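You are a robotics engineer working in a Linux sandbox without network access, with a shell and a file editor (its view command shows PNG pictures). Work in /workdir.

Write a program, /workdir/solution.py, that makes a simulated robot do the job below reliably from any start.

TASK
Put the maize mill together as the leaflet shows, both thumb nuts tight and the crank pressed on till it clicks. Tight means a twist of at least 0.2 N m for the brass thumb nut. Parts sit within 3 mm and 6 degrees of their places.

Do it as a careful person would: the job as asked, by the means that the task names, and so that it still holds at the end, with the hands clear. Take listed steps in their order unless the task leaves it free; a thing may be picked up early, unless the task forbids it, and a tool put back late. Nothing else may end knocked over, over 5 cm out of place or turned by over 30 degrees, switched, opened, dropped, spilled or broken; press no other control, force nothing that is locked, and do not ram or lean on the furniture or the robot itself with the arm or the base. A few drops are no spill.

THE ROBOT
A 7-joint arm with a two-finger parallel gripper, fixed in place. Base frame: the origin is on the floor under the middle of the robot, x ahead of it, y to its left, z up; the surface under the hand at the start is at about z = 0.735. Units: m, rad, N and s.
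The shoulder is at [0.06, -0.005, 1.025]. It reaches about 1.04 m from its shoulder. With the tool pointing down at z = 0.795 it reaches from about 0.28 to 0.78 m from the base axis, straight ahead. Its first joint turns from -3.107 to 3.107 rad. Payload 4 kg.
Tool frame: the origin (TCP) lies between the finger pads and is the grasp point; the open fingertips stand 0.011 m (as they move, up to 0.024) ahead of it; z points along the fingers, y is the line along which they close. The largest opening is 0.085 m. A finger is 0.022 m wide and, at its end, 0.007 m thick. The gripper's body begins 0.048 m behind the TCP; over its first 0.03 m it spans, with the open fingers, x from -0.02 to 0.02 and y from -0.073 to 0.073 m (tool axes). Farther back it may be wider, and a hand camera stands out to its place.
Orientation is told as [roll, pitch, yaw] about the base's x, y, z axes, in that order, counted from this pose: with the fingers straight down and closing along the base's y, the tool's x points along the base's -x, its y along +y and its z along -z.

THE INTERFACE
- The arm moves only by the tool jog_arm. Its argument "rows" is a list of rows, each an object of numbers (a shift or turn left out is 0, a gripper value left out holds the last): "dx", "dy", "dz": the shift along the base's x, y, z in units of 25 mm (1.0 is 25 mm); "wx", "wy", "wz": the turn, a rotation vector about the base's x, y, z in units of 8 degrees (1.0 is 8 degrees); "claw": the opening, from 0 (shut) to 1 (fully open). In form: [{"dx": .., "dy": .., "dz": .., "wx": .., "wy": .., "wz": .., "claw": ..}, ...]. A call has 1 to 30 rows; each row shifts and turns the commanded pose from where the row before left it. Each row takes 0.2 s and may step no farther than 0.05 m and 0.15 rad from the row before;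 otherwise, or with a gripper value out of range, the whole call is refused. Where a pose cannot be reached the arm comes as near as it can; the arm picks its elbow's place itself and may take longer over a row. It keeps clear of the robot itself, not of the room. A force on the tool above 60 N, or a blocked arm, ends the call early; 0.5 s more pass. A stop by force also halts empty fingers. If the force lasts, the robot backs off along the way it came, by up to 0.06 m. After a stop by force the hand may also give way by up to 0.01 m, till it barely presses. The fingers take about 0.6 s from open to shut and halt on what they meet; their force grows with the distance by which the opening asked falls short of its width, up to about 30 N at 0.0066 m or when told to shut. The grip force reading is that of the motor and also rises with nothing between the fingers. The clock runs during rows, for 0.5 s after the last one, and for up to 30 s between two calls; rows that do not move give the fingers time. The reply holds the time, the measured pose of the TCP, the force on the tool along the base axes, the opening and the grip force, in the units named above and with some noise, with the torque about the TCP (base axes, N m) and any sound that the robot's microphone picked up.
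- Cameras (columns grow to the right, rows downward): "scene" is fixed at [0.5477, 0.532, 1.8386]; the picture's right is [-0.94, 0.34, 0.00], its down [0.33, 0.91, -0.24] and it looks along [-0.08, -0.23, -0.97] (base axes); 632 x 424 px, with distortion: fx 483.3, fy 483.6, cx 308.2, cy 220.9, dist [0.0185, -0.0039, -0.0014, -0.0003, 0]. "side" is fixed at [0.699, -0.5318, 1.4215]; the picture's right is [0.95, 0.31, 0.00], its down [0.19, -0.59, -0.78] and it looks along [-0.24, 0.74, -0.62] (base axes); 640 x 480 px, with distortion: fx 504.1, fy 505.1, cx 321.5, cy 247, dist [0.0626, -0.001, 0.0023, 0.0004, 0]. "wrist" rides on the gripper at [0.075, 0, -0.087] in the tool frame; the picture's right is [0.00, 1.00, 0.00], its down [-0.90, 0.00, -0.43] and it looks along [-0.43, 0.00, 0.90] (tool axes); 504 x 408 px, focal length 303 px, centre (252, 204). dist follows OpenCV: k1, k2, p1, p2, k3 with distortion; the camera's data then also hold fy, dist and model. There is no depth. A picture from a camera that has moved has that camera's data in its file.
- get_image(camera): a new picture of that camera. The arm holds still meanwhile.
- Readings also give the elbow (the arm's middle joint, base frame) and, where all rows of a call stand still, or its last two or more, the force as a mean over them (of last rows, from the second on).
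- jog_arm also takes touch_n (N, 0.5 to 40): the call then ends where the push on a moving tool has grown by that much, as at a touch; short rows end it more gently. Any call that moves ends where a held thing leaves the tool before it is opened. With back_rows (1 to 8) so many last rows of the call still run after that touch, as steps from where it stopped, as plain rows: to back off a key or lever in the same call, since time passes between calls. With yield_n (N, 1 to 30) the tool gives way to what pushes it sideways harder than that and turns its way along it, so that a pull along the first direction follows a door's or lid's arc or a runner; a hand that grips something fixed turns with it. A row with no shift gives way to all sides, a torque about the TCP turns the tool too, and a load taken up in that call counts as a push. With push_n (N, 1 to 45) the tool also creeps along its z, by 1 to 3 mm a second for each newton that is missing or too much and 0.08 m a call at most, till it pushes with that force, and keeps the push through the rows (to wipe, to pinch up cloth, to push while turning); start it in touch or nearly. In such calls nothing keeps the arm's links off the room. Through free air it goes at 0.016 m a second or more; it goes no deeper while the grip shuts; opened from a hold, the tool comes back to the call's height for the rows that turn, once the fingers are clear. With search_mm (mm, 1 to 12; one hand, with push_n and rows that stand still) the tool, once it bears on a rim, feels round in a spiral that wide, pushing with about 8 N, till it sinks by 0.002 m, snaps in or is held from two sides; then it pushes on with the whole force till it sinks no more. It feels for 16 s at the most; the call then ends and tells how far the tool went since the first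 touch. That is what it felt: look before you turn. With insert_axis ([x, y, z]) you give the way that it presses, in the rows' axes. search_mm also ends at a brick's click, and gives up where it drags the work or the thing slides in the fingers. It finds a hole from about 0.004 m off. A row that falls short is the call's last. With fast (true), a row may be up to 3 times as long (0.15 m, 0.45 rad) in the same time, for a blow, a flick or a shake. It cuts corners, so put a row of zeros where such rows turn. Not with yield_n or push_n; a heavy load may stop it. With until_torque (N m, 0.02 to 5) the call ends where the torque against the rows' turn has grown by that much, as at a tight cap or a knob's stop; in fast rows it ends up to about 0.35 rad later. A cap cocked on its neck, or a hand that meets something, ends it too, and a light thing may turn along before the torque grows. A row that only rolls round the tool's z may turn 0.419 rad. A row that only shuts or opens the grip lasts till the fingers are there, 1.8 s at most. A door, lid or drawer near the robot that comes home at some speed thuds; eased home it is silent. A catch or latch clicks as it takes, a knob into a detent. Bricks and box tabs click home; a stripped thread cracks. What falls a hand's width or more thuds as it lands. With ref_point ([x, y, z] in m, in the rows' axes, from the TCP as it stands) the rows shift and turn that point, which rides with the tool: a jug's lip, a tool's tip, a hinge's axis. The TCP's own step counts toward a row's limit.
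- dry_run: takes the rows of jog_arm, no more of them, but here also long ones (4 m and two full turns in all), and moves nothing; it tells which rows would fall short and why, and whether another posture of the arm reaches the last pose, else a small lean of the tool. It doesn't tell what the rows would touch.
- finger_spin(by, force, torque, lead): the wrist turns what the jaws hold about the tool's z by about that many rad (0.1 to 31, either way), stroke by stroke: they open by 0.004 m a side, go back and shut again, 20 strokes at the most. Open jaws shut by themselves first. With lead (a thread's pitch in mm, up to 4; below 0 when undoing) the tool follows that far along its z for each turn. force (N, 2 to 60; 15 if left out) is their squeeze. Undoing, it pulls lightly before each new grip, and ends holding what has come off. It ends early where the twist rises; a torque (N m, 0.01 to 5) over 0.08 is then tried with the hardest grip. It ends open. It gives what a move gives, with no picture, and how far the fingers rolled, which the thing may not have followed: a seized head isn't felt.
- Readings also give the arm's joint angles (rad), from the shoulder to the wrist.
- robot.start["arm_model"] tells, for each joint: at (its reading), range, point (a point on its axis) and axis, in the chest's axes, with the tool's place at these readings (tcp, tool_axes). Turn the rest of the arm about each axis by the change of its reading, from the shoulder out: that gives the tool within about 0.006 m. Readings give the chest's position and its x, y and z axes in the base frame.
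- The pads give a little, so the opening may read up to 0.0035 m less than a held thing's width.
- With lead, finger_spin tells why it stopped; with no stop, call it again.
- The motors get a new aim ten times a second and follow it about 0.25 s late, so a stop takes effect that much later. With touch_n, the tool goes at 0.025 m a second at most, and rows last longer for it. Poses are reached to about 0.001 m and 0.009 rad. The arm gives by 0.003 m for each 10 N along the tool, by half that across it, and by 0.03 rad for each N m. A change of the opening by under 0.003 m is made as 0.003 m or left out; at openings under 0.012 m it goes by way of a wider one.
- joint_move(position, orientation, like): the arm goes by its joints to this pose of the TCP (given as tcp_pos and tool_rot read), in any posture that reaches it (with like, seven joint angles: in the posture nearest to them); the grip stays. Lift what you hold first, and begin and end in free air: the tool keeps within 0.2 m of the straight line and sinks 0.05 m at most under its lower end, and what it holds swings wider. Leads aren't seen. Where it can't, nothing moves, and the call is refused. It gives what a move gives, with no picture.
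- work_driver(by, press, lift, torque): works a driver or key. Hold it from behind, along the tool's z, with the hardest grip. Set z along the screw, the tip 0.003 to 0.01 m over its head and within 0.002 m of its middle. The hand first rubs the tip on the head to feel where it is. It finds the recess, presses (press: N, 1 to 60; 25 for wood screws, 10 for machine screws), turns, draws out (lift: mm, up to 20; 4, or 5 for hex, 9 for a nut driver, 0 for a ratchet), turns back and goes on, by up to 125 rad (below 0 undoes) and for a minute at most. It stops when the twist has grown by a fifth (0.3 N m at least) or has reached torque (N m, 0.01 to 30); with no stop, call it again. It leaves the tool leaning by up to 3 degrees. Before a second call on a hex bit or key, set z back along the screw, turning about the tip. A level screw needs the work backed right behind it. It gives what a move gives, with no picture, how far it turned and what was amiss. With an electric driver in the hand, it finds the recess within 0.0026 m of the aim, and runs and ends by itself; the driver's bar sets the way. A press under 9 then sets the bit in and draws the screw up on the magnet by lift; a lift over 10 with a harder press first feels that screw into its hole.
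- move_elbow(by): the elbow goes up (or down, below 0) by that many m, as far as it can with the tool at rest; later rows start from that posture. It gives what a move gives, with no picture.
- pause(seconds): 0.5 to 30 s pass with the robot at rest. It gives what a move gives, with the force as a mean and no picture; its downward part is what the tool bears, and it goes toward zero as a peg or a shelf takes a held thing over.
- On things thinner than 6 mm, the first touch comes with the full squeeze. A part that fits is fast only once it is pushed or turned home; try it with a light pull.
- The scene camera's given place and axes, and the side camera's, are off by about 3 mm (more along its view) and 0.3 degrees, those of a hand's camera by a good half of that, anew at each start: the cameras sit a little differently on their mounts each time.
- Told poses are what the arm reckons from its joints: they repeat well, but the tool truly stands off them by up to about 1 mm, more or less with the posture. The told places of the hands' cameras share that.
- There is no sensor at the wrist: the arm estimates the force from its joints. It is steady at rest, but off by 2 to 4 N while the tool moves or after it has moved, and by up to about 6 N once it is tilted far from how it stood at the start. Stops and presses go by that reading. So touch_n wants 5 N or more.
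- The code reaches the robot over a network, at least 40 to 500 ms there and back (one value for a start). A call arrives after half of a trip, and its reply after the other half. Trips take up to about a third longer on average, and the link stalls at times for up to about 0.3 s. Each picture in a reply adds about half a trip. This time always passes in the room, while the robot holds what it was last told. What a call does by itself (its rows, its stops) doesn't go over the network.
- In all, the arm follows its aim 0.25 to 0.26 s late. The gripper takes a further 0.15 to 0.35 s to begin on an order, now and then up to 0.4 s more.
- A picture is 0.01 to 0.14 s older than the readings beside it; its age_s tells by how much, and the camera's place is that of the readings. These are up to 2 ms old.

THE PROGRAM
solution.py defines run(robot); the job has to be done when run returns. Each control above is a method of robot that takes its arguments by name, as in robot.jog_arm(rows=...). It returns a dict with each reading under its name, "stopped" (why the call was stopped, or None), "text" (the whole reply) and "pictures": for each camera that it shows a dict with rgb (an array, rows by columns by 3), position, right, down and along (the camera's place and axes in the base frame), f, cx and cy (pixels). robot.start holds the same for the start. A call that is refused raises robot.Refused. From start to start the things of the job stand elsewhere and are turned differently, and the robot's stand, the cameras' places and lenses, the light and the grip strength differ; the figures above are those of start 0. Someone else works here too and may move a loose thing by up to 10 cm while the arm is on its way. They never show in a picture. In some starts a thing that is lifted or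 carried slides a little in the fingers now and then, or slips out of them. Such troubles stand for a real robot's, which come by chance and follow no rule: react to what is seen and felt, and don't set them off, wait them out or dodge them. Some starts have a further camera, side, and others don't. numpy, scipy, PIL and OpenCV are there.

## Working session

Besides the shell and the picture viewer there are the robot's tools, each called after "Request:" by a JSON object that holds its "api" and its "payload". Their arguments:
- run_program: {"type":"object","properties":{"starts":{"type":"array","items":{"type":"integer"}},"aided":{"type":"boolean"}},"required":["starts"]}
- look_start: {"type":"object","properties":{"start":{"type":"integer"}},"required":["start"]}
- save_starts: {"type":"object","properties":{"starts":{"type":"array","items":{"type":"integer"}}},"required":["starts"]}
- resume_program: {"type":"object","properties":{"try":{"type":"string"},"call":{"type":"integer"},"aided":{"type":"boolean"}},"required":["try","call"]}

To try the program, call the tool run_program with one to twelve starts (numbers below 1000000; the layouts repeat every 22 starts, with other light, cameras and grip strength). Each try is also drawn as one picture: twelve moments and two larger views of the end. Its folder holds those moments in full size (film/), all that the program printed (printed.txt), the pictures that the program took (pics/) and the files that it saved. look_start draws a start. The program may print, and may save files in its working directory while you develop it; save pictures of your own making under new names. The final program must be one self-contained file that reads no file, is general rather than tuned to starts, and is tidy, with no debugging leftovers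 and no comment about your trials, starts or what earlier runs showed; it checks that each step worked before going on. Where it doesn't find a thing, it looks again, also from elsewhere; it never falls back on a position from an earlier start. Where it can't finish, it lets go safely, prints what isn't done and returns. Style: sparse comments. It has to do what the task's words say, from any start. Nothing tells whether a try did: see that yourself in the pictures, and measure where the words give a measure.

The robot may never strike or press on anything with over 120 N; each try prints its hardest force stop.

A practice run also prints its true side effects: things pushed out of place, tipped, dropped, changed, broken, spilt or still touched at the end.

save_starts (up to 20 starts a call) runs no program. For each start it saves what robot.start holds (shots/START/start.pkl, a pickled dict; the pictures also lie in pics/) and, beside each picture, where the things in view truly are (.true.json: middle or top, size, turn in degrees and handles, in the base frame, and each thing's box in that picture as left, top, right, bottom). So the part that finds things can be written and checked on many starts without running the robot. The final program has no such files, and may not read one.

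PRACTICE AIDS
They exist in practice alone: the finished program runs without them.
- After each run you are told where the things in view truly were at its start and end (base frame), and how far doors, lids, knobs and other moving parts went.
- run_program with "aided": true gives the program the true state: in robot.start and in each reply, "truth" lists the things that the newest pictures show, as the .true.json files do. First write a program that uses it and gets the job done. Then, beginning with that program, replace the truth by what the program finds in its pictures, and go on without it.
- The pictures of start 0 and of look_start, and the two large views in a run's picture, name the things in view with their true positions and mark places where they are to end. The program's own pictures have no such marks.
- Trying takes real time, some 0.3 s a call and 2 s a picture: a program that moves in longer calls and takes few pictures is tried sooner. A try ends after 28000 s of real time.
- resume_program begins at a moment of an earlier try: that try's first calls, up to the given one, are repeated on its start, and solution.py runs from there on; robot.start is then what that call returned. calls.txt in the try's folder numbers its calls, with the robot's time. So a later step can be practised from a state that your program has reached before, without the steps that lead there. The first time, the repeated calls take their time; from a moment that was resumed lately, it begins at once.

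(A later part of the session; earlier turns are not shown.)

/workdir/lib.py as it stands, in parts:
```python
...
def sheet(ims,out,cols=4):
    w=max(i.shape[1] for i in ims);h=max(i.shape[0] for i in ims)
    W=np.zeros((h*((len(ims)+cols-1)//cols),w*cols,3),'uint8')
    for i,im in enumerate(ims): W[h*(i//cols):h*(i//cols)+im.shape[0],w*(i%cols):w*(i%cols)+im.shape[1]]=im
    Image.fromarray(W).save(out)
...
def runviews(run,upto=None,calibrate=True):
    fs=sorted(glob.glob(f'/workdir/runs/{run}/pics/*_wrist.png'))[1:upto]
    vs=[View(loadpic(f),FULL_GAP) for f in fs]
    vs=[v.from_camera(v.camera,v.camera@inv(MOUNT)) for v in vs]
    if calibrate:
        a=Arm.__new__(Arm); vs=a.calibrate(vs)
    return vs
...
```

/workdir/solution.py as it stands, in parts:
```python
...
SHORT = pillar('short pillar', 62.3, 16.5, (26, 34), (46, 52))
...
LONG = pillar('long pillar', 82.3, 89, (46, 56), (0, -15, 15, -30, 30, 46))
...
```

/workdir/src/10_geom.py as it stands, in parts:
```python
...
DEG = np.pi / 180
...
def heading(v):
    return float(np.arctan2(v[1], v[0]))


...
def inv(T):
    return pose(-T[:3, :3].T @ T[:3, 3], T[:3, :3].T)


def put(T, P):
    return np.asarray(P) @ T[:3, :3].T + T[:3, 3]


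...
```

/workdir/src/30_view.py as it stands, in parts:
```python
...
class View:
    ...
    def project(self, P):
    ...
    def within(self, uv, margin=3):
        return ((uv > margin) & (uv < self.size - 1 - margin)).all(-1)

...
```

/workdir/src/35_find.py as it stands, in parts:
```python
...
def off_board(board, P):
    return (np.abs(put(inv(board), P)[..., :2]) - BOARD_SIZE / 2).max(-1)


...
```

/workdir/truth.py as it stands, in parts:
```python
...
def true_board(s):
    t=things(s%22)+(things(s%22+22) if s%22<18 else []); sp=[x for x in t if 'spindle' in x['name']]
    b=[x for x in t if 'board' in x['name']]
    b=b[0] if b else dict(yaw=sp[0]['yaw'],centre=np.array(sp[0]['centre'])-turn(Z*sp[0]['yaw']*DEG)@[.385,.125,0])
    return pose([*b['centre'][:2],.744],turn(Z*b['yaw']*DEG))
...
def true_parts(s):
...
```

```bash
cd /workdir && cat src/60*.py
```

```text
# ---------------------------------------------------------------- the job

NUT_TORQUE, PITCH = 0.3, 1.25  # N m, mm
GUIDES = {RING: CHAMBER, SPINDLE: CHAMBER, CONE: SPINDLE, HOPPER: RING, CRANK: SPINDLE}
SURVEYS = [[(-0.035, 0, -90, np.linspace(-0.36, 0.36, 5)), (0.04, 25, -90, np.linspace(0.36, -0.36, 5))],
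           [(-0.13, -10, 90, np.linspace(-0.45, 0.45, 6)), (0.03, 0, 90, np.linspace(0.4, -0.4, 4))]]


def upright(T):
    return pose(T[:3, 3], swing(T[:3, 2], Z) @ T[:3, :3])


def rested(T):
    """The pose, set flat on the board or the table if it is nearly so."""
    floor = min((TABLE, BOARD_TOP), key=lambda z: abs(T[2, 3] - MM - z))
    if tilt(T) < 3.5 * DEG and abs(T[2, 3] - floor) < 5 * MM:
        return upright(shifted(T, Z * (floor - T[2, 3])))
    return T


def apart(shape, T, U):
    """How far the shape's points lie apart at most between two poses."""
    return np.linalg.norm(put(T, shape.skin) - put(U, shape.skin), axis=1).max()


class Job:
    def __init__(self, robot):
        self.robot, self.arm = robot, Arm(robot)
        self.world = self.lens = None
        self.load = self.grip = self.hold = None  # the thing in the fingers, and its pose in the tool's frame

    def one(self, kind):
        return next(t for t in self.world.things if t.kind is kind)

    # -- moving

    def body(self):
        points = [block.skin(0.015) for block in hand_blocks(self.arm.gap)]
        return np.vstack(points + [put(self.hold, self.load.kind.shape.skin)] if self.load else points)

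    def go(self, path, step, **how):
        """A move in free air."""
        arrived = self.arm.jog(path, step, **how)
        self.feel()
        if not arrived:
            raise Trouble('the arm was stopped on its way')

    def holds(self):
        return bool(self.load) and -min(6 * MM, 0.6 * self.grip.width) < self.arm.gap - self.grip.width < 8 * MM

    def feel(self):
        if self.load and not self.holds():
            raise Trouble(f'the {self.load.kind.name} slipped out of the fingers')

    def travel(self, T):
        """Goes over what is in the way, to the lowest clear pose above T."""
        arm = self.arm
        path = self.world.route(arm.aim, arm.q[6], T, self.body(), self.world.heights(self.load))
        rise = path[0][2, 3] - arm.aim[2, 3]
        if rise > 2 * MM:
            self.go([arm.reach.drawn_in(shifted(arm.aim, z * Z)) for z in np.linspace(0, rise, int(rise / 0.015) + 2)[1:]], 0.03)
        ways = unit(np.diff([U[:3, 3] for U in path], axis=0))
        for i in np.nonzero((ways[1:] * ways[:-1]).sum(1) < 0.7)[0][::-1]:
            path.insert(i + 1, path[i + 1])
        self.go(path, 0.03, rest=1)

    def descend(self, T):
        """Comes down from where travel ends."""
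        arm = self.arm
        drop = arm.aim[2, 3] - T[2, 3]
        self.go([arm.reach.drawn_in(shifted(T, z * Z)) for z in np.linspace(drop, 0, int(abs(drop) / 0.015) + 2)[1:]],
                0.02, touch_n=8)

    def let_go(self):
        arm = self.arm
        if self.load:
            self.load.T = arm.at @ self.hold
        self.load = None
        arm.open(self.grip.opening)
        arm.jog([backed(arm.aim)], 0.008)

    # -- looking

    def sweep(self, board, rows):
        arm, views = self.arm, []
        for v, lean, twist, stations in rows:
            for u in stations:
                T = board @ pose([u, v, 0.255], turn(lean * DEG * X) @ turn(twist * DEG * Z) @ DOWN)
                if self.world:
                    self.travel(T)
                else:
                    arm.jog(arm.reach.between(arm.aim, arm.q[6], arm.reach.drawn_in(T))[1:], 0.05, rest=1)
                views.append(arm.look())
        return views

    def begin(self):
        arm = self.arm
        scene = View(self.robot.start['pictures']['scene'])
        arm.open(FULL_GAP)
        views = arm.calibrate(self.sweep(find_board([scene]), SURVEYS[0]))
        board = fit(BOARD, find_board(views + [scene]), views, [10, 10, 2, 0.1, 0.1, 2], reaches=(8, 5, 3, 2, 1.3, 1)).T
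        self.world, self.lens = World(arm.reach, board, find_leaflet(views + [scene], board)), views[0]
        self.take_stock(views)

    def missing(self):
        kinds = [FOOT] + [kind for kind, _ in ORDER]
        for thing in self.world.things:
            if thing.kind in kinds:
                kinds.remove(thing.kind)
        return kinds

    def take_stock(self, views):
        """Drops the loose things that are no longer seen where they were, and looks for what is missing."""
        world = self.world
        for thing in [t for t in world.things if not t.fitted and t.kind not in (FOOT, HOLDER)]:
            found = fit(thing.kind.shape, thing.T, views, [2, 2, 1, 2, 2, 2], world.shapes(thing))
            keep('stock', thing, found, views, world.shapes(thing))  #D
            if found.score < 0.5:
                world.things.remove(thing)
        held = any(t.kind is HOLDER for t in world.things)
        wanted = [STAND if kind is SPINDLE and not held else kind for kind in self.missing()]
        known = [(t.kind, t.T) for t in world.things]
        for kind, T, merit in find_parts(views, wanted, world.board, world.board, 0.58, 0.3, known) if wanted else ():
            note('found', kind.name, merit, T[:3, 3], tilt(T) / DEG)  #D
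            T = rested(by_lugs(T, views) if kind is RING else T)
            world.things += [Thing(k, T) for k in ((SPINDLE, HOLDER) if kind is STAND else (kind,))]

    def survey(self, kind):
        """Looks the table over again, from more places if need be."""
        self.travel(self.arm.aim)
        self.arm.open(FULL_GAP)
        views = []
        for rows in SURVEYS:
            views += self.sweep(self.world.board, rows)
            self.take_stock(views)
            if kind not in self.missing():
                break

    def look_round(self, T, target, back):
        """Pictures of the target from either side of a tool pose, if possible in its attitude."""
        world, body, heights = self.world, self.body(), self.world.heights(self.load)
        plumb = pose(target, swing(T[:3, 2], -Z) @ T[:3, :3])
        spots = [U @ pose([0, y, -b]) for U, b in ((T, back), (plumb, back + 0.03)) for y in (-0.045, 0.045)]
        views = []
        for U in spots:
            U = world.cleared(U, body, heights)
            lens = self.lens.from_camera(U @ MOUNT, U)
            if len(views) < 2 and lens.within(lens.project(target), 30) and self.arm.reach.strain(U) < np.inf:
                self.travel(U)
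                views.append(self.arm.look())
        return views

    def measure(self, thing, views):
        """Refines where a loose thing is."""
        shape, others = thing.kind.shape, self.world.shapes(thing)
        found = fit(shape, thing.T, views, [3, 3, 2, 3, 3, 3], others, (6, 4, 3, 2, 1.3, 1))
        keep('measure', thing, found, views, others)  #D
        if tilt(rested(found.T)) < 1e-6:
            found = fit(shape, rested(found.T), views, [2, 2, 0.7, 0.2, 0.2, 3], others, (2, 1.3, 1), about=0 * X)
            keep('  flat', thing, found, views, others)  #D
        if found.score < 0.4:
            self.world.things.remove(thing)
            raise Trouble(f'the {thing.kind.name} is not where it was')
        thing.T = found.T

    def glance(self, views):
        """Checks that the other things in these views are still where they were."""
        for thing in [t for t in self.world.things if not t.fitted and t is not self.load and t.kind is not HOLDER]:
            found = fit(thing.kind.shape, thing.T, views, [2, 2, 1, 2, 2, 2], self.world.shapes(thing), (3, 1.5))
            if found.count > 50: note('  glance', thing.kind.name, found.score, found.count, apart(thing.kind.shape, found.T, thing.T) / MM)  #D

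    def measure_hold(self, views):
        """Refines how the load sits in the fingers; tells whether it has slid."""
        shape, before = self.load.kind.shape, self.hold
        views = [v.in_tool_frame() for v in views]
        tcp, down = put(inv(before), 0 * X), unit(-self.arm.at[2, :3] * [1, 0, 1])
        firm = [0.3, 0.3, 0.3, 0.2, 0.15, 0.5]
        still = fit(shape, before, views[-1:], firm, about=tcp)
        starts = [turned(shifted(before, down * d * MM), turn(Y * a * DEG), 0 * X)
                  for d in np.arange(-6, 25, 3) for a in (-8, 0, 8)]
        frame = np.c_[np.cross(Y, down), Y, down]
        slid = max((fit(shape, before, views[-1:], [1, 0.4, 8, 0.5, 5, 1], (), (5, 3, 2, 1.3, 1), tcp, frame, U)
                    for U in starts), key=lambda f: f.score - 2 * apart(shape, f.T, before))
        keep('still', Thing(self.load.kind, before), still, views[-1:], [])  #D
        keep(' slid', Thing(self.load.kind, before), slid, views[-1:], [])  #D
        moved = slid.score > still.score + 0.08
        if moved:
            scores = [fit(shape, T, views, [0] * 6, reaches=(1,)).scores for T in (before, slid.T)]
            views = [v for v, old, new in zip(views, *scores) if new >= old]
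            note('SLID', self.load.kind.name, len(views), self.arm.gap / MM)  #D
        found = fit(shape, slid.T if moved else before, views, firm, about=tcp)
        keep('hold', Thing(self.load.kind, before), found, views, [])  #D
        self.hold = found.T
        return moved

    def measure_mill(self, thing, views, loose):
        """Refines where the foot or a fitted part is; what is on the foot goes along with it."""
        world = self.world
        views = [v.holding(self.load.kind.shape, self.hold) if self.load else v for v in views]
        others = [(t.kind.shape, t.T) for t in world.things if t not in (thing, self.load)]
        found = fit(thing.kind.shape, rested(thing.T), views, loose, others, (4, 3, 2, 1.3, 1), about=0 * X)
        keep('mill', thing, found, views, others)  #D
        move = found.T @ inv(thing.T)
        for t in world.things:
            if t is thing or thing.kind is FOOT and t.fitted:
                t.T = move @ t.T
        return found

    # -- handling

    def take(self, plan):
        """Grips and lifts the thing, unless a close look shows that the plan has to be made anew."""
        arm, thing, grip = self.arm, plan.thing, plan.grip
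        thing.T, self.grip = plan.source, grip
        arm.open(FULL_GAP)
        views = self.look_round(thing.T @ grip.T, thing.middle, 0.07)
        self.measure(thing, views)
        self.glance(views)
        if apart(thing.kind.shape, thing.T, plan.source) > 5 * MM:
            return False
        self.travel(backed(thing.T @ grip.T))
        arm.open(grip.opening)
        self.descend(backed(thing.T @ grip.T))
        arm.settle(backed(thing.T @ grip.T), within=MM)
        self.measure(thing, views + [arm.look()])
        T = thing.T @ grip.T
        self.go([shifted(arm.aim, T[:3, 3] - arm.at[:3, 3])], 0.004, touch_n=7)
        arm.settle(pose(T[:3, 3], arm.at[:3, :3]))
        arm.open(0)
        note('gripped', thing.kind.name, arm.gap / MM, grip.width / MM, arm.reply['grasp_force'], arm.force)  #D
        if abs(arm.gap - grip.width) > min(4 * MM, 0.6 * grip.width):
            raise Trouble(f'the {thing.kind.name} is not in the fingers')
        off = inv(T) @ arm.at
        self.load, self.hold = thing, inv(grip.T @ pose(off[:3, 3] * [1, 0, 1], turn(turn_of(off[:3, :3]) * Y)))
        self.go([shifted(arm.aim, 0.02 * Z)], 0.004)
        self.measure_hold([arm.look()])
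        return True

    def height(self):
        """Of the held part over the board."""
        return (self.arm.at @ self.hold)[2, 3] - self.one(FOOT).T[2, 3]

    def sink(self, to, step, touch):
        """Straight down until the held part is at a height; tells whether it got there untouched."""
        arm = self.arm
        free = arm.jog([shifted(arm.aim, Z * (to - self.height()))], step, touch_n=touch)
        note('  sink', to / MM, free, self.height() / MM, arm.force, np.array(arm.reply['ft_torque']), arm.gap / MM)  #D
        return free

    def line_up(self, relative):
        """Brings the held part just over what guides it. relative: its place in the foot's frame."""
        arm, kind, foot = self.arm, self.load.kind, self.one(FOOT)
        guide = self.one(GUIDES.get(kind, FOOT))

        def over(height):
            at = put(foot.T, relative[:3, 3] * [1, 1, 0] + (kind.mouth + height) * Z)
            if guide is not foot:
                at = put(guide.T, Z * put(inv(guide.T), at)[2])
            return pose(at, upright(foot.T @ relative)[:3, :3]) @ inv(self.hold)

        views = self.look_round(over(0.02), (over(0) @ self.hold)[:3, 3], 0.01)
        self.travel(over(0.02))
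        views.append(arm.look())
        self.measure_hold(views)
        self.descend(over(0.012))
        for _ in range(4):
            views.append(arm.look())
            slid = self.measure_hold(views[-2:])
            self.measure_mill(foot, views, [2, 2, 0.4, 0.05, 0.05, 1])
            if guide is not foot:
                self.measure_mill(guide, views, [1, 1, 0.5, 1, 1, 1])
            arm.settle(over(0.012 if slid else 0.004), self.hold[:3, 3])
            if not slid:
                return

    def lower(self):
        """Slides the held part down its guide until it bears on its seat, or on the thread or catch above that."""
        arm, kind = self.arm, self.load.kind
        stop = kind.mouth - 0.002 if kind in (NUT, CRANK) else kind.seat
        entered = kind.mouth - (0.02 if kind.mouth == ROD_TOP * MM else 0.006)
        for _ in range(3):
            for to, step in ((max(entered, stop + 0.003), 1.2 * MM), (stop + 0.005, 4 * MM), (kind.seat - 0.008, MM)):
                if self.height() > to + MM and not self.sink(to, step, 7):
                    break
            self.feel()
            if self.height() > stop + 2.5 * MM:
                self.measure_hold([arm.look()])
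            if self.height() < stop + 2.5 * MM:
                return
            arm.call('jog_arm', rows=[{}] * 5, push_n=10, search_mm=4, insert_axis=[0, 0, -1])
            note('  searched', self.height() / MM)  #D
        raise Trouble(f'the {kind.name} does not go down')

    def tighten(self):
        for _ in range(6):
            if 'torque' in self.arm.call('finger_spin', by=31, force=15, torque=NUT_TORQUE, lead=PITCH):
                return
        raise Trouble('the nut does not come tight')

    def press(self, forces):
        """Presses harder and harder until the crank clicks, then eases off."""
        arm = self.arm
        for force in forces:
            if not arm.clicked:
                arm.call('jog_arm', rows=[{}] * 6, push_n=force)
                note('  pressed', force, arm.at[2, 3] / MM, arm.clicked)  #D
        for _ in range(4):
            if arm.force[2] > 5:
                arm.jog([shifted(arm.aim, Z * arm.force[2] * 0.25 * MM)], 2 * MM, rest=2)
                note('  eased', arm.at[2, 3] / MM, arm.force)  #D

    def press_from_above(self, crank):
        arm = self.arm
        top = put(crank.T, 0.018 * Z) + Z * tip_reach(0)
        T = pose(top + 0.01 * Z, swing(arm.aim[:3, 2], -Z) @ arm.aim[:3, :3])
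        self.travel(T)
        arm.open(0)
        self.descend(T)
        arm.settle(T, within=MM)
        arm.jog([shifted(arm.aim, -0.02 * Z)], MM, touch_n=6)
        self.press((20, 30, 40))
        self.travel(shifted(arm.aim, 0.02 * Z))
        if not arm.clicked:
            raise Trouble('the crank does not click')

    def inspect(self, thing, place):
        """Looks at a part on the mill; tells whether it is seen at its place, given in the foot's frame."""
        arm, foot = self.arm, self.one(FOOT)
        thing.T, thing.fitted = upright(foot.T @ place), True
        views = [arm.look()]
        self.travel(arm.aim)
        arm.open(FULL_GAP)
        views += self.look_round(arm.aim, thing.middle, 0.02)
        self.measure_mill(foot, views, [2, 2, 0.4, 0.05, 0.05, 1])
        found = self.measure_mill(thing, views, [2, 2, 3, 2, 2, 3])
        off = inv(foot.T @ place) @ thing.T
        note('SEATED', thing.kind.name, found.score, off[:3, 3] / MM, turn_of(off[:3, :3]) / DEG)  #D
        thing.T[2, 3] = foot.T[2, 3] + thing.kind.seat
        return found.score > 0.4 and abs(off[2, 3]) < 4 * MM

    def install(self, plan):
        arm, thing = self.arm, self.load
        place = inv(self.one(FOOT).T) @ plan.place
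        self.line_up(place)
        arm.clicked = False
        self.lower()
        if thing.kind is NUT:
            self.tighten()
        if thing.kind is CRANK:
            self.press((12, 17, 22, 27))
        self.let_go()
        self.inspect(thing, place)
        if thing.kind is CRANK and not arm.clicked:
            self.press_from_above(thing)

    def roomy_spots(self, thing):
        """The points on the board with the most room round them."""
        world, cloud = self.world, self.world.cloud(thing)
        spots = put(world.board, [(u, v, 0) for u in np.arange(-0.36, 0.37, 0.02) for v in np.arange(-0.13, 0.1, 0.02)])
        spots[:, 2] = BOARD_TOP
        low, tall = (cKDTree(cloud[cloud[:, 2] > BOARD_TOP + z, :2]).query(spots[:, :2])[0] for z in (0.003, 0.1))
        merit = (np.minimum(np.minimum(low, tall - 0.05), thing.kind.shape.radius + 0.05)
                 - 0.25 * np.abs(np.hypot(*(spots - world.reach.shoulder).T[:2]) - 0.47))
        best = []
        for _ in range(3):
            best.append(spots[merit.argmax()])
            merit[np.linalg.norm(spots - best[-1], axis=1) < 0.08] = -1
        return best

    def roomy_places(self, thing):
        world, shape, cloud = self.world, thing.kind.shape, self.world.cloud(thing)
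        near = cKDTree(cloud[cloud[:, 2] > BOARD_TOP + 0.003, :2])
        places = [shifted(resting(shape, S[:3, :3]), spot) for spot in self.roomy_spots(thing) for S in SPINS[::2]]
        return [P for P in places if (world.floor(put(P, shape.skin)) == BOARD_TOP).all()
                and near.query(put(P, shape.skin)[:, :2])[0].min() > 0.015]

    def set_down(self, place):
        arm, thing = self.arm, self.load
        self.travel(shifted(place, 0.03 * Z) @ inv(self.hold))
        self.measure_hold([arm.look()])
        self.descend(shifted(place, 0.015 * Z) @ inv(self.hold))
        self.measure_hold([arm.look()])
        arm.settle(shifted(place, 0.006 * Z) @ inv(self.hold), within=MM)
        self.sink(place[2, 3] - BOARD_TOP - 0.006, MM, 5)
        self.let_go()
        thing.T = place

    def choose(self, kind, side):
        """The best plan for a part of this kind, and whether it leads to the mill or only to a better place."""
        world = self.world
        seat = upright(self.one(FOOT).T) @ pose([side * ROD_X * MM, 0, kind.seat])
        places = [seat @ S for S in (SPINS[::12] if kind.period else SPINS)]
        loose = [t for t in world.things if t.kind is kind and not t.fitted]
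        if not loose:
            raise Trouble(f'no {kind.name} is to be seen')
        plan = min((world.plan(t, kind.grips, places, kind.mouth - kind.seat + 0.012) for t in loose), key=lambda p: p.cost)
        if plan.grip:
            return plan, True
        plan = min((world.plan(t, [*kind.grips, *kind.spare], self.roomy_places(t), 0.02) for t in loose), key=lambda p: p.cost)
        if plan.grip:
            return plan, False
        raise Trouble(f'the {kind.name} cannot be gripped')

    def put_aside(self):
        """Lifts the load clear and stands it on the board."""
        arm, world, thing = self.arm, self.world, self.load
        self.travel(arm.aim)
        self.measure_hold([arm.look()])
        grip, cloud = Grip(inv(self.hold), self.grip.width, 0), world.cloud(thing)
        places = self.roomy_places(thing)
        costs = [world.access(thing.kind, P, grip, 0.02, cloud, np.inf) for P in places]
        if min(costs, default=np.inf) == np.inf:
            now = resting(thing.kind.shape, (arm.at @ self.hold)[:3, :3])
            places, costs = [shifted(now, self.roomy_spots(thing)[0])], [0]
        self.set_down(places[np.argmin(costs)])

    def free_hand(self):
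        for _ in range(2):
            if self.holds():
                try:
                    self.put_aside()
                except Trouble as trouble:
                    note('TROUBLE aside', trouble)  #D
                    continue
        if self.grip and self.arm.gap < FULL_GAP - 0.005:
            self.let_go()

    def fit_part(self, kind, side):
        troubles = 0
        for _ in range(12):
            thing = None
            try:
                plan, final = self.choose(kind, side)
                note('PLAN', kind.name, side, final, plan.cost, 'lean', np.arccos(-plan.grip.T[2, 2] * 0.99999) / DEG, 'from', plan.thing.middle, tilt(plan.thing.T) / DEG)  #D
                if not self.take(plan):
                    continue
                if final:
                    thing, place = plan.thing, inv(self.one(FOOT).T) @ plan.place
                    return self.install(plan)
                self.set_down(plan.place)
            except Trouble as trouble:
                note('TROUBLE', trouble)  #D
                troubles += 1
                if troubles > 3 or thing and thing.fitted:
                    raise
                self.free_hand()
                if thing and norm((thing.T - self.one(FOOT).T @ place)[:2, 3]) < 0.01:
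                    if kind not in (NUT, CRANK) and self.inspect(thing, place):
                        return
                    self.world.things.remove(thing)
                self.survey(kind)
        raise Trouble(f'the {kind.name} could not be got hold of')

    def work(self):
        if not resumed(self):  #D
            self.begin()
        for step, (kind, side) in enumerate(ORDER):
            if skip(self, step): continue  #D
            self.fit_part(kind, side)
        self.travel(shifted(self.arm.aim, 0.05 * Z))


def run(robot):
    job = Job(robot)
    try:
        job.work()
    except Trouble as trouble:
        note('GIVEN UP', trouble)  #D
        print('Not done:', trouble)
        job.free_hand()
```

```bash
cd /workdir && cat dev.py st.py t_find.py show.py nt.sh truth.py lib.py; ls runs
```

```text
import pickle, time, os, json
NOTES = []
LOG = []
STATES = {}
FITS = []
KINDS = {k.name: k for k in list(globals().values()) if isinstance(k, Kind)}
RESUME = None
def note(*a):
    np.set_printoptions(precision=2, suppress=True, linewidth=200)
    NOTES.append(f'[{len(LOG)-1}] ' + ' '.join(f'{x:.2f}' if isinstance(x, float) else str(x).replace('\n', ' | ') for x in a))
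def shape_name(s):
    return next((k.name for k in KINDS.values() if k.shape is s), None)
def keep(label, thing, found, views, others):
    d = np.r_[(put(found.T, 0 * X) - put(thing.T, 0 * X)) / MM, turn_of(found.T[:3, :3] @ thing.T[:3, :3].T) / DEG]
    note(f'  #{len(FITS)}', label, thing.kind.name, found.score, np.array(found.scores), found.count, 'moved', d)
    FITS.append(dict(label=label, kind=thing.kind.name, T0=thing.T, T=found.T, others=[(shape_name(s), T) for s, T in others],
                     views=[(v.id, v.camera, v.tool, v.gap, [(shape_name(s), T) for s, T in v.load]) for v in views]))
class Rec:
    def __init__(s, robot):
        global RESUME
        s._r = robot; s.start = robot.start; s.Refused = robot.Refused
        if os.path.exists('/workdir/resume.json') and robot.start['clock'] > 0:
            for name in json.load(open('/workdir/resume.json')):
                old = pickle.load(open(f'/workdir/runs/{name}/log.pkl', 'rb'))
                for step, st in old['states'].items():
                    if abs(old['log'][st['call']][2].get('clock', -9) - robot.start['clock']) < 3 and norm(np.array(old['log'][st['call']][2]['tcp_pos']) - robot.start['tcp_pos']) < .002:
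                        RESUME = dict(st, step=step, now=robot.start); LOG[:] = old['log'][:st['call'] + 1]; s.start = LOG[0][2]
                        STATES.update({k: v for k, v in old['states'].items() if k < step})
            assert RESUME
        else:
            s.keep('start', {}, robot.start)
    def keep(s, n, k, r):
        r = dict(r); r['pictures'] = {c: {a: b for a, b in p.items() if a != 'rgb'} for c, p in r.get('pictures', {}).items()}
        LOG.append((n, k, r))
    def __getattr__(s, n):
        def f(**k):
            r = getattr(s._r, n)(**k); s.keep(n, k, r)
            if 'hear' in r['text'] or 'sound' in r['text']: note('SOUND', [l for l in r['text'].split('\n') if 'hear' in l or 'sound' in l])
            return r
        return f
def resumed(job):
    if RESUME is None: return False
    st = RESUME; arm = job.arm
    arm.mount, arm.offset = st['mount'], st['offset']; arm.read(st['now']); arm.aim = st['aim']
    job.world = World(arm.reach, st['board'], np.eye(4)); job.world.fixed = st['fixed']
    for n, T, f in st['things']:
        t = Thing(KINDS[n], T); t.fitted = f; job.world.things.append(t)
    job.lens = arm.look()
    return True
def skip(job, step):
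    if RESUME is not None and step < RESUME['step']: return True
    arm = job.arm
    arm.jog([arm.aim])
    STATES[step] = dict(call=len(LOG) - 1, mount=arm.mount, offset=arm.offset.copy(), aim=arm.aim, board=job.world.board, fixed=job.world.fixed,
                        things=[(t.kind.name, t.T, t.fitted) for t in job.world.things])
    note('STEP', step, 'clock', arm.reply['clock'], 'cpu', time.process_time() - T_START)
    save()
    return False
def save():
    pickle.dump(dict(log=LOG, states=STATES, fits=FITS, first=RESUME['call'] if RESUME else 0), open('log.pkl', 'wb'))
    open('notes.txt', 'w').write('\n'.join(NOTES) + '\n')
_run = run
def run(robot):
    global T_START
    T_START = time.process_time()
    try:
        _run(Rec(robot))
    except Exception:
        import traceback; note(traceback.format_exc()); print(traceback.format_exc()[-600:])
    finally:
        note('cpu', time.process_time() - T_START)
        save()
from lib import *
KINDS={k.name:k for k in list(globals().values()) if isinstance(k,Kind)}
def jobat(run,step):
    d=loadlog(run); st=d['states'][step]
    j=Job.__new__(Job); j.world=World(Reach(d['log'][0][2]),st['board'],np.eye(4)); j.world.fixed=st['fixed']; j.load=None
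    for n,T,f in st['things']:
        t=Thing(KINDS[n],T); t.fitted=f; j.world.things.append(t)
    return j
def desc(j,t):
    m=t.middle; b=put(inv(j.world.board),m); r=m-j.world.reach.shoulder
    return f"{t.kind.name:13s} mid {m.round(3)} board uv {(b[:2]*1000).round()} r {np.hypot(*r[:2]):.3f} tilt {tilt(t.T)/DEG:.0f} zaxis-vs-radial {wrap(heading(t.T[:3,2])-heading(r))/DEG:.0f} xaxis-vs-radial {wrap(heading(t.T[:3,0])-heading(r))/DEG:.0f}"
def topview(j,size=420,c=None,half=0.55):
    w=j.world; im=np.full((size,size,3),255,'uint8'); c=w.board[:2,3] if c is None else c[:2]
    def px(P): return np.int32((np.c_[-(P[:,1]-c[1]),-(P[:,0]-c[0])]/half+1)*size/2)
    for P,col in [(w.fixed,(150,150,150))]+[(t.skin,(200,0,0) if not t.fitted else (0,0,200)) for t in w.things]:
        for u in px(P): cv2.circle(im,tuple(u),0,col,-1)
    cv2.line(im,tuple(px(np.array([[*c,0]]))[0]),tuple(px(w.reach.shoulder[None])[0]),(0,200,0))
    return im
if __name__=='__main__':
    ims=[]
    for a in sys.argv[1:]:
        run,step=a.split(':'); j=jobat('010_start'+run if run.isdigit() else run,int(step)); kind=ORDER[int(step)][0]
        for t in j.world.things:
            if t.kind is kind and not t.fitted: print(a,desc(j,t)); ims.append(topview(j,380,t.middle,.2)); cv2.putText(ims[-1],a,(3,15),0,.5,(0,0,0),1)
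    print(j.world.reach.near,j.world.reach.far,j.world.reach.hand,j.world.reach.limit)
    sheet(ims,'v/a.png',4)
from truth import *
import lib
verbose='-v' in sys.argv
M={}
def nt(*a):
    if a[0]=='found': M[a[1],round(a[3][0],3)]=a[2]
    if verbose: print(*[f'{x:.2f}' if isinstance(x,float) else x.round(3) if isinstance(x,np.ndarray) else x for x in a])
lib.note=nt
for run in [a for a in sys.argv[1:] if a[0]!='-']:
    s=int(run.split('start')[1]); vs=runviews(run,11); t=time.time()
    B=find_board(vs+[runscene(run)]); f=fit(BOARD,B,vs,[10,10,2,.1,.1,2],reaches=(8,5,3,2,1.3,1)); B=f.T
    LL=find_leaflet(vs+[runscene(run)],B); L=inv(B)@LL
    wanted=[FOOT]+[STAND if k is SPINDLE else k for k,_ in ORDER]
    got=find_parts(vs,wanted,B,LL,[]); tp=true_parts(s); out=[]
    for kind,T in got:
        k2=SPINDLE if kind is STAND else kind; m=M[kind.name,round(put(T,kind.shape.middle)[0],3)]
        d,x=min([(norm(put(T,kind.shape.middle)-cc),x) for k,cc,x in tp if k is k2] or [(9,dict(tilt=0))],key=lambda a:a[0])
        tl=tilt(T)/DEG; e=min(abs(tl-x['tilt']),abs(180-tl-x['tilt']) if kind.flips else 99)
        if d>.004 or e>2 or m<.58 or verbose: out.append(f"{kind.name} m{m:.2f} d{d/MM:.0f} t{tl:.0f}/{x['tilt']};")
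    print('==',run,len(got),'missing',[k.name for k in set(wanted) if wanted.count(k)>sum(g[0] is k for g in got)],'leaflet',L[:2,3].round(2),round(heading(L[:,0])/DEG),f'{time.time()-t:.0f}s',*out,flush=True)
from lib import *
KINDS={k.name:k for k in list(globals().values()) if isinstance(k,Kind)}
def picfiles(run,d):
    fs=sorted(glob.glob(f'/workdir/runs/{run}/pics/*_wrist.png'),key=lambda f:int(f.split('/')[-1].split('_')[0]))
    ids=[i for i,(n,k,r) in enumerate(d['log']) if n=='get_image' and k['camera']=='wrist']
    return dict(zip(ids[::-1],fs[::-1]))
def fitviews(run,d,F):
    files=picfiles(run,d); out=[]
    for i,cam,tool,gap,load in F['views']:
        v=View(loadpic(files[i]),gap).from_camera(cam,tool); v.load=[(KINDS[n].shape,T) for n,T in load]; v.id=i; out.append(v)
    return out
def draw(v,shape,T,others,size=380,box=None,full=False):
    P,D=v.seen(shape,T,others); uv=v.project(put(T,P))
    if full or not len(uv): box=(0,-48,504,456)
    if box is None:
        c=(uv.min(0)+uv.max(0))/2; h=(uv.max(0)-uv.min(0)).max()/2+15; box=(c[0]-h,c[1]-h,c[0]+h,c[1]+h)
    s=size/(box[2]-box[0]); M=np.array([[s,0,-box[0]*s],[0,s,-box[1]*s]],float)
    im=cv2.warpAffine((255*(v.rgb/255)**.7).astype('uint8'),M,(size,size),flags=cv2.INTER_CUBIC)
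    for u in uv: cv2.circle(im,tuple(np.int32((u-box[:2])*s*16)),13,(255,0,255),-1,cv2.LINE_AA,4)
    return im
if __name__=='__main__':
    run=sys.argv[1]; d=loadlog(run); ims=[]
    for a in sys.argv[2:]:
        if a[0]=='p':
            i=int(a[1:]); files=picfiles(run,d); i=min(files,key=lambda j:abs(j-i))
            im=cv2.resize((255*(loadpic(files[i])['rgb']/255)**.7).astype('uint8'),(380,308),interpolation=cv2.INTER_AREA); cv2.putText(im,f'p{i}',(3,15),0,.5,(0,255,255),1); ims.append(im); continue
        n,_,w=a.rstrip('f').partition(':'); F=d['fits'][int(n)]; vs=fitviews(run,d,F)
        for v in ([vs[int(w)]] if w else vs):
            im=draw(v,KINDS[F['kind']].shape,F['T'],[(KINDS[k].shape,T) for k,T in F['others']],full=a.endswith('f'))
            cv2.putText(im,f"#{n} {F['label']} p{v.id}",(3,15),0,.5,(0,255,255),1); ims.append(im)
    sheet(ims,'v/a.png',4)
# usage: nt.sh run [from-call] [to-call]
grep -v -e cand -e "] found" -e glance -e " still " -e " slid " runs/$1/notes.txt | awk -v a=${2:-0} -v b=${3:-99999} -F'[][]' '!/^\[/ || ($2>=a && $2<=b)' | sed 's/  */ /g' | cut -c1-${W:-200}
from lib import *
from summ import things
def true_board(s):
    t=things(s%22)+(things(s%22+22) if s%22<18 else []); sp=[x for x in t if 'spindle' in x['name']]
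    b=[x for x in t if 'board' in x['name']]
    b=b[0] if b else dict(yaw=sp[0]['yaw'],centre=np.array(sp[0]['centre'])-turn(Z*sp[0]['yaw']*DEG)@[.385,.125,0])
    return pose([*b['centre'][:2],.744],turn(Z*b['yaw']*DEG))
NAMES={'mill foot':FOOT,'enamel meal cup':CUP,'mill chamber':CHAMBER,'grinding ring':RING,'mill spindle':SPINDLE,'grinding cone':CONE,'mill hopper':HOPPER,'mill bridge':BRIDGE,'short mill pillar':SHORT,'long mill pillar':LONG,'mill crank':CRANK,'brass thumb nut':NUT}
def true_parts(s):
    out={}
    for x in things(s%22)+(things(s%22+22) if s%22<18 else []):
        if x['name'] in NAMES: out[x['name'],tuple(np.round(x['centre'],2))]=x
    res=[]
    for x in out.values():
        if not any(k is NAMES[x['name']] and norm(c-x['centre'])<.005 for k,c,_ in res): res.append((NAMES[x['name']],np.array(x['centre']),x))
    return res
import glob,json,pickle,sys,time
from PIL import Image
for _f in sorted(glob.glob('/workdir/src/[0-7]*.py')): exec(compile(open(_f).read(),_f,'exec'))
def note(*a): pass
np.set_printoptions(precision=4,suppress=True,linewidth=160)
def loadpic(path):
    p=json.load(open(path[:-4]+'.json')); p['rgb']=np.array(Image.open(path).convert('RGB')); return p
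def overlay(view,items,box=None,scale=4,g=0.7,hand=True,size=None):
    pts=[]
    for sh,T in items:
        P,D=view.seen(sh,T,[i for i in items if i[1] is not T],hand); pts.append(view.project(put(T,P)))
    uv=np.vstack(pts)
    if box is None:
        if not len(uv): uv=np.array([[0,0],view.size])
        c=(uv.min(0)+uv.max(0))/2; h=(uv.max(0)-uv.min(0)).max()/2+10; box=(c[0]-h,c[1]-h,c[0]+h,c[1]+h)
    if size: scale=size/(box[2]-box[0])
    M=np.array([[scale,0,-box[0]*scale],[0,scale,-box[1]*scale]],float)
    im=cv2.warpAffine((255*(view.rgb/255)**g).astype('uint8'),M,(int(round((box[2]-box[0])*scale)),int(round((box[3]-box[1])*scale))),flags=cv2.INTER_CUBIC)
    for u in uv: cv2.circle(im,tuple(np.int32((u-box[:2])*scale*16)),16,(255,0,255),-1,cv2.LINE_AA,4)
    return im
def sheet(ims,out,cols=4):
    w=max(i.shape[1] for i in ims);h=max(i.shape[0] for i in ims)
    W=np.zeros((h*((len(ims)+cols-1)//cols),w*cols,3),'uint8')
    for i,im in enumerate(ims): W[h*(i//cols):h*(i//cols)+im.shape[0],w*(i%cols):w*(i%cols)+im.shape[1]]=im
    Image.fromarray(W).save(out)
def loadlog(run):
    d=pickle.load(open(f'/workdir/runs/{run}/log.pkl','rb')); return d
def campose(p): return pose(p['position'],Rotation.from_matrix(np.array([p[k] for k in ('right','down','along')]).T).as_matrix())
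def pv(T): return np.r_[T[:3,3]/MM,turn_of(T[:3,:3])*1000].round(1)
def fk(start,q):
    m=start['arm_model']; chest=pose(start['chest position'],np.array(start['chest axes']).T)
    T=np.eye(4)
    for p,a,ang in zip(put(chest,m['point']),unit(np.array(m['axis'])@chest[:3,:3].T),np.array(q)-m['at']):
        R=turn(a*ang); T=T@pose(p-R@p,R)
    return T@chest@pose(m['tcp'],np.array(m['tool_axes']).T)
def runviews(run,upto=None,calibrate=True):
    fs=sorted(glob.glob(f'/workdir/runs/{run}/pics/*_wrist.png'))[1:upto]
    vs=[View(loadpic(f),FULL_GAP) for f in fs]
    vs=[v.from_camera(v.camera,v.camera@inv(MOUNT)) for v in vs]
    if calibrate:
        a=Arm.__new__(Arm); vs=a.calibrate(vs)
    return vs
def runscene(run): return View(loadpic(f'/workdir/runs/{run}/pics/000_scene.png'))
003_start0
004_start0
004_start22
005_start0
005_start1
005_start10
005_start11
005_start2
005_start3
005_start4
005_start5
005_start6
005_start7
005_start8
005_start9
006_start0
006_start5
007_start0
007_start10
008_start0
008_start1
008_start10
008_start5
009_start10
010_start44
010_start45
010_start46
010_start47
010_start48
010_start49
010_start50
010_start51
010_start52
010_start53
010_start54
010_start55
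```

```bash
cd /workdir && python t_find.py -v 010_start46 | grep -E 'short|==' | cut -c1-400; python - <<'E'
from truth import *
for k,c,x in true_parts(46):
    if k is SHORT or k is LONG: print(k.name,c,x['tilt'],x['yaw'])
vs=runviews('010_start46',11)
ims=[]
for k,c,x in true_parts(46):
    if k is SHORT:
        for v in vs:
            uv=v.project(c)
            if v.within(uv,5):
                M=np.array([[1.6,0,-(uv[0]-70)*1.6],[0,1.6,-(uv[1]-70)*1.6]])
                ims.append(cv2.warpAffine((255*(v.rgb/255)**.8).astype('uint8'),M,(224,224),flags=cv2.INTER_CUBIC))
sheet(ims,'v/a.png',5)
E
```

```text
     cand short pillar 0 0.19 0.45 1 [ 10.021 607.914 774.812] 0.10
     cand short pillar 0 0.18 0.49 1 [ 66.483 702.842 792.541] 10.42
     cand short pillar 0 0.17 0.32 1 [ 35.021 542.467 775.247] 0.02
     cand short pillar 0 0.16 0.52 1 [154.514 613.481 775.645] 0.01
     cand short pillar 0 0.16 0.29 0.69 [514.817 161.001 775.011] 0.04
     cand short pillar 90 0.41 0.47 1 [-30.214 725.23  745.851] 89.98
     cand short pillar 90 0.37 0.49 1 [-41.739 707.101 745.828] 89.97
     cand short pillar 90 0.35 0.37 0.11 [273.566 241.111 753.651] 99.83
     cand short pillar 90 0.35 0.39 1 [712.541 433.167 745.831] 89.99
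     cand short pillar 90 0.33 0.47 1 [-42.263 706.829 745.987] 89.98
found short pillar 0.50 [-0.042  0.707  0.746] 89.97
== 010_start46 14 missing ['short pillar'] leaflet [0.15 0.25] 8 36s long pillar m0.79 d0 t0/0; bridge m0.78 d1 t0/0; cup m0.77 d1 t0/0; long pillar m0.76 d1 t0/0; nut m0.72 d1 t0/0; foot m0.72 d1 t0/0; chamber m0.67 d1 t5/5; ring m0.67 d1 t0/0; cone m0.66 d1 t0/0; spindle in its holder m0.66 d1 t0/0; hopper m0.65 d1 t0/0; nut m0.64 d1 t0/0; crank m0.64 d1 t97/99; short pillar m0.50 d18 t90/90;
short pillar [0.078 0.84  0.745] 90 -140.0
long pillar [0.154 0.614 0.785] 0 -45.0
short pillar [-0.034  0.723  0.745] 90 -131.0
long pillar [0.062 0.706 0.785] 0 -45.0
```

View /workdir/v/a.png

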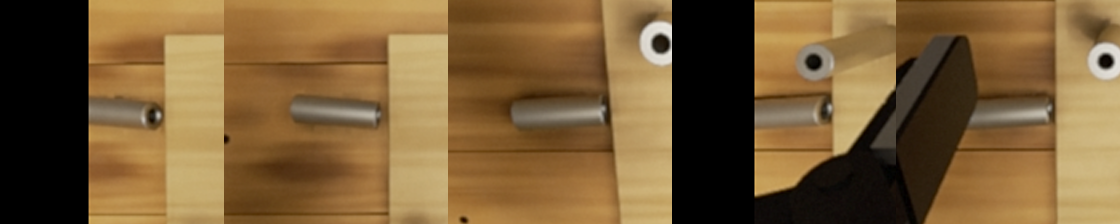

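```bash
cd /workdir && cat mkworld.py t_plan.py; ls worlds shots | head -80 | tr '\n' ' '; python - <<'E'
from truth import *
for s in range(22):
    B=true_board(s); out=[]
    for k,c,x in true_parts(s):
        b=put(inv(B),c)
        if (x['tilt']>2 or off_board(B,c)>-.01) : out.append(f"{k.name} t{x['tilt']} uv{(b[:2]*1000).round()} r{np.hypot(c[0]-.06,c[1]):.2f}")
    print(s,len(true_parts(s)),B[:2,3].round(2),round(heading(B[:,0])/DEG),'; '.join(out))
E
```

```text
# cache the found things of the surveys for offline planning tests
from truth import *
for run in sys.argv[1:]:
    s=int(run.split('start')[1]); vs=runviews(run,11)
    B=find_board(vs+[runscene(run)]); B=fit(BOARD,B,vs,[10,10,2,.1,.1,2],reaches=(8,5,3,2,1.3,1)).T
    L=find_leaflet(vs+[runscene(run)],B)
    got=find_parts(vs,[FOOT]+[STAND if k is SPINDLE else k for k,_ in ORDER],B,B,.56,.27)
    pickle.dump((B,L,[(k.name,T) for k,T,m in got]),open(f'worlds/{s}.pkl','wb'))
from truth import *
KINDS={k.name:k for k in list(NAMES.values())+[STAND]}
def world(s):
    B,L,got=pickle.load(open(f'worlds/{s}.pkl','rb')); start=pickle.load(open(f'shots/{s}/start.pkl','rb'))
    if s in (2,4,7): L=B@pose([.2,.28,-.009],turn(-30*DEG*X))
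    w=World(Reach(start),B,L)
    for n,T in got:
        if tilt(T)<4*DEG: T=pose(T[:3,3],swing(T[:3,2],Z)@T[:3,:3]); T[2,3]=min((TABLE,BOARD_TOP),key=lambda z:abs(z-T[2,3]))
        if KINDS[n] is STAND: w.things+=[Thing(SPINDLE,T),Thing(HOLDER,T)]
        else: w.things.append(Thing(KINDS[n],T))
    return w
def lean(T): return f'{np.arccos(min(-T[2,2],1))/DEG:.0f}'
if __name__=='__main__':
  for s in map(int,sys.argv[1:]):
    w=world(s); foot=[t for t in w.things if t.kind is FOOT][0]; out=[]; t0=time.time()
    for kind,side in ORDER:
        ts=[t for t in w.things if t.kind is kind and not t.fitted]
        if not ts: out.append(kind.name[:5]+' missing'); continue
        t=ts[0]; P=foot.T@pose([side*.075,0,kind.seat])
        places=[P@S for S in (SPINS[::12] if kind.period else SPINS)]
        p=w.plan(t,kind.grips,places,kind.mouth-kind.seat+.012)
        out.append(f"{kind.name[:5]} "+(f"{p.cost:.0f}/{lean(p.source@p.grip.T)}" if p else f"NONE(t{tilt(t.T)/DEG:.0f})"))
        t.T=P; t.fitted=True
    print(s,f'{time.time()-t0:.0f}s',' | '.join(out),flush=True)
shots: 0 1 10 11 12 13 14 15 16 17 18 19 2 20 21 22 23 24 25 26 27 28 29 3 30 31 32 33 34 35 36 37 38 39 4 5 6 7 8 9  worlds: 0.pkl 1.pkl 10.pkl 11.pkl 2.pkl 3.pkl 4.pkl 5.pkl 6.pkl 7.pkl 8.pkl 9.pkl 0 15 [0.41 0.28] -45 short pillar t0 uv[-421.   40.] r0.61; crank t90 uv[ 419. -103.] r0.58
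1 15 [0.54 0.12] -90 short pillar t0 uv[ -42. -168.] r0.35; crank t96 uv[446.  10.] r0.59
2 15 [0.33 0.43] -45 chamber t5 uv[-273.  184.] r0.78; short pillar t90 uv[-469.  111.] r0.84; short pillar t90 uv[-466.  -51.] r0.73; crank t99 uv[  91. -178.] r0.32; nut t0 uv[445. -77.] r0.54
3 15 [0.6  0.06] -91 cone t0 uv[-427. -110.] r0.65; crank t90 uv[ 384. -108.] r0.53; nut t50 uv[ 192. -176.] r0.38
4 15 [0.4  0.43] -45 short pillar t0 uv[-449.  -40.] r0.72; crank t90 uv[ 308. -120.] r0.49
5 15 [ 0.54 -0.03] -91 cup t0 uv[-86. 166.] r0.65; cone t0 uv[-423. -111.] r0.55; crank t0 uv[   0. -194.] r0.29
6 15 [0.54 0.02] -90 chamber t5 uv[-293.  185.] r0.73; cone t0 uv[-417. -160.] r0.54; short pillar t0 uv[-368. -184.] r0.49; short pillar t0 uv[-166. -164.] r0.36; crank t90 uv[166.  37.] r0.54; nut t21 uv[ 159. -180.] r0.33
7 15 [0.38 0.37] -45 short pillar t0 uv[  55. -161.] r0.33; crank t98 uv[ 230. -151.] r0.39
8 15 [0.43 0.4 ] -45 crank t90 uv[ 286. -104.] r0.51
9 15 [0.45 0.4 ] -45 chamber t9 uv[-308.  180.] r0.80; short pillar t0 uv[-359. -200.] r0.52; short pillar t0 uv[-168.  162.] r0.74; crank t90 uv[195.  -1.] r0.59
10 15 [0.44 0.39] -45 crank t92 uv[ 120. -159.] r0.40; nut t19 uv[ 242. -182.] r0.43
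11 15 [0.43 0.46] -44 crank t90 uv[ 380. -129.] r0.57
12 15 [ 0.36 -0.33] -135 chamber t6 uv[-351.  173.] r0.70; short pillar t0 uv[-42. 167.] r0.61; crank t90 uv[404. -82.] r0.56; nut t19 uv[-117. -182.] r0.28; nut t52 uv[ 27. 177.] r0.62
13 15 [0.38 0.38] -44 cup t15 uv[-155.  182.] r0.71; crank t72 uv[ 241. -185.] r0.37
14 15 [ 0.32 -0.49] -180 cone t0 uv[-423.  -92.] r0.79; crank t90 uv[315. -59.] r0.43; nut t0 uv[428.  26.] r0.54; nut t49 uv[324. 176.] r0.67
15 15 [0.37 0.32] -45 short pillar t0 uv[  54. -181.] r0.27; short pillar t0 uv[-64. 162.] r0.61; crank t90 uv[107. -77.] r0.38
16 15 [0.53 0.02] -91 short pillar t0 uv[ -84. -165.] r0.33; crank t90 uv[ 309. -163.] r0.42
17 15 [0.6  0.07] -90 cup t0 uv[-119.  160.] r0.73; chamber t0 uv[-340.  166.] r0.82; crank t97 uv[ 399. -175.] r0.49
18 15 [0.59 0.07] -90 cone t0 uv[-424. -118.] r0.64; crank t90 uv[334. -88.] r0.51; nut t0 uv[425. 158.] r0.77
19 15 [0.47 0.36] -45 short pillar t0 uv[-285. -187.] r0.44; crank t90 uv[ 313. -117.] r0.55
20 15 [0.3  0.47] -45 chamber t13 uv[-319.  182.] r0.83; short pillar t0 uv[-198. -181.] r0.48; crank t90 uv[406. -97.] r0.47; nut t0 uv[-149. -161.] r0.46
21 15 [0.37 0.4 ] -45 short pillar t0 uv[-165. -190.] r0.38; crank t91 uv[ 317. -161.] r0.42; nut t37 uv[439. -15.] r0.61; nut t0 uv[441. 184.] r0.78
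```

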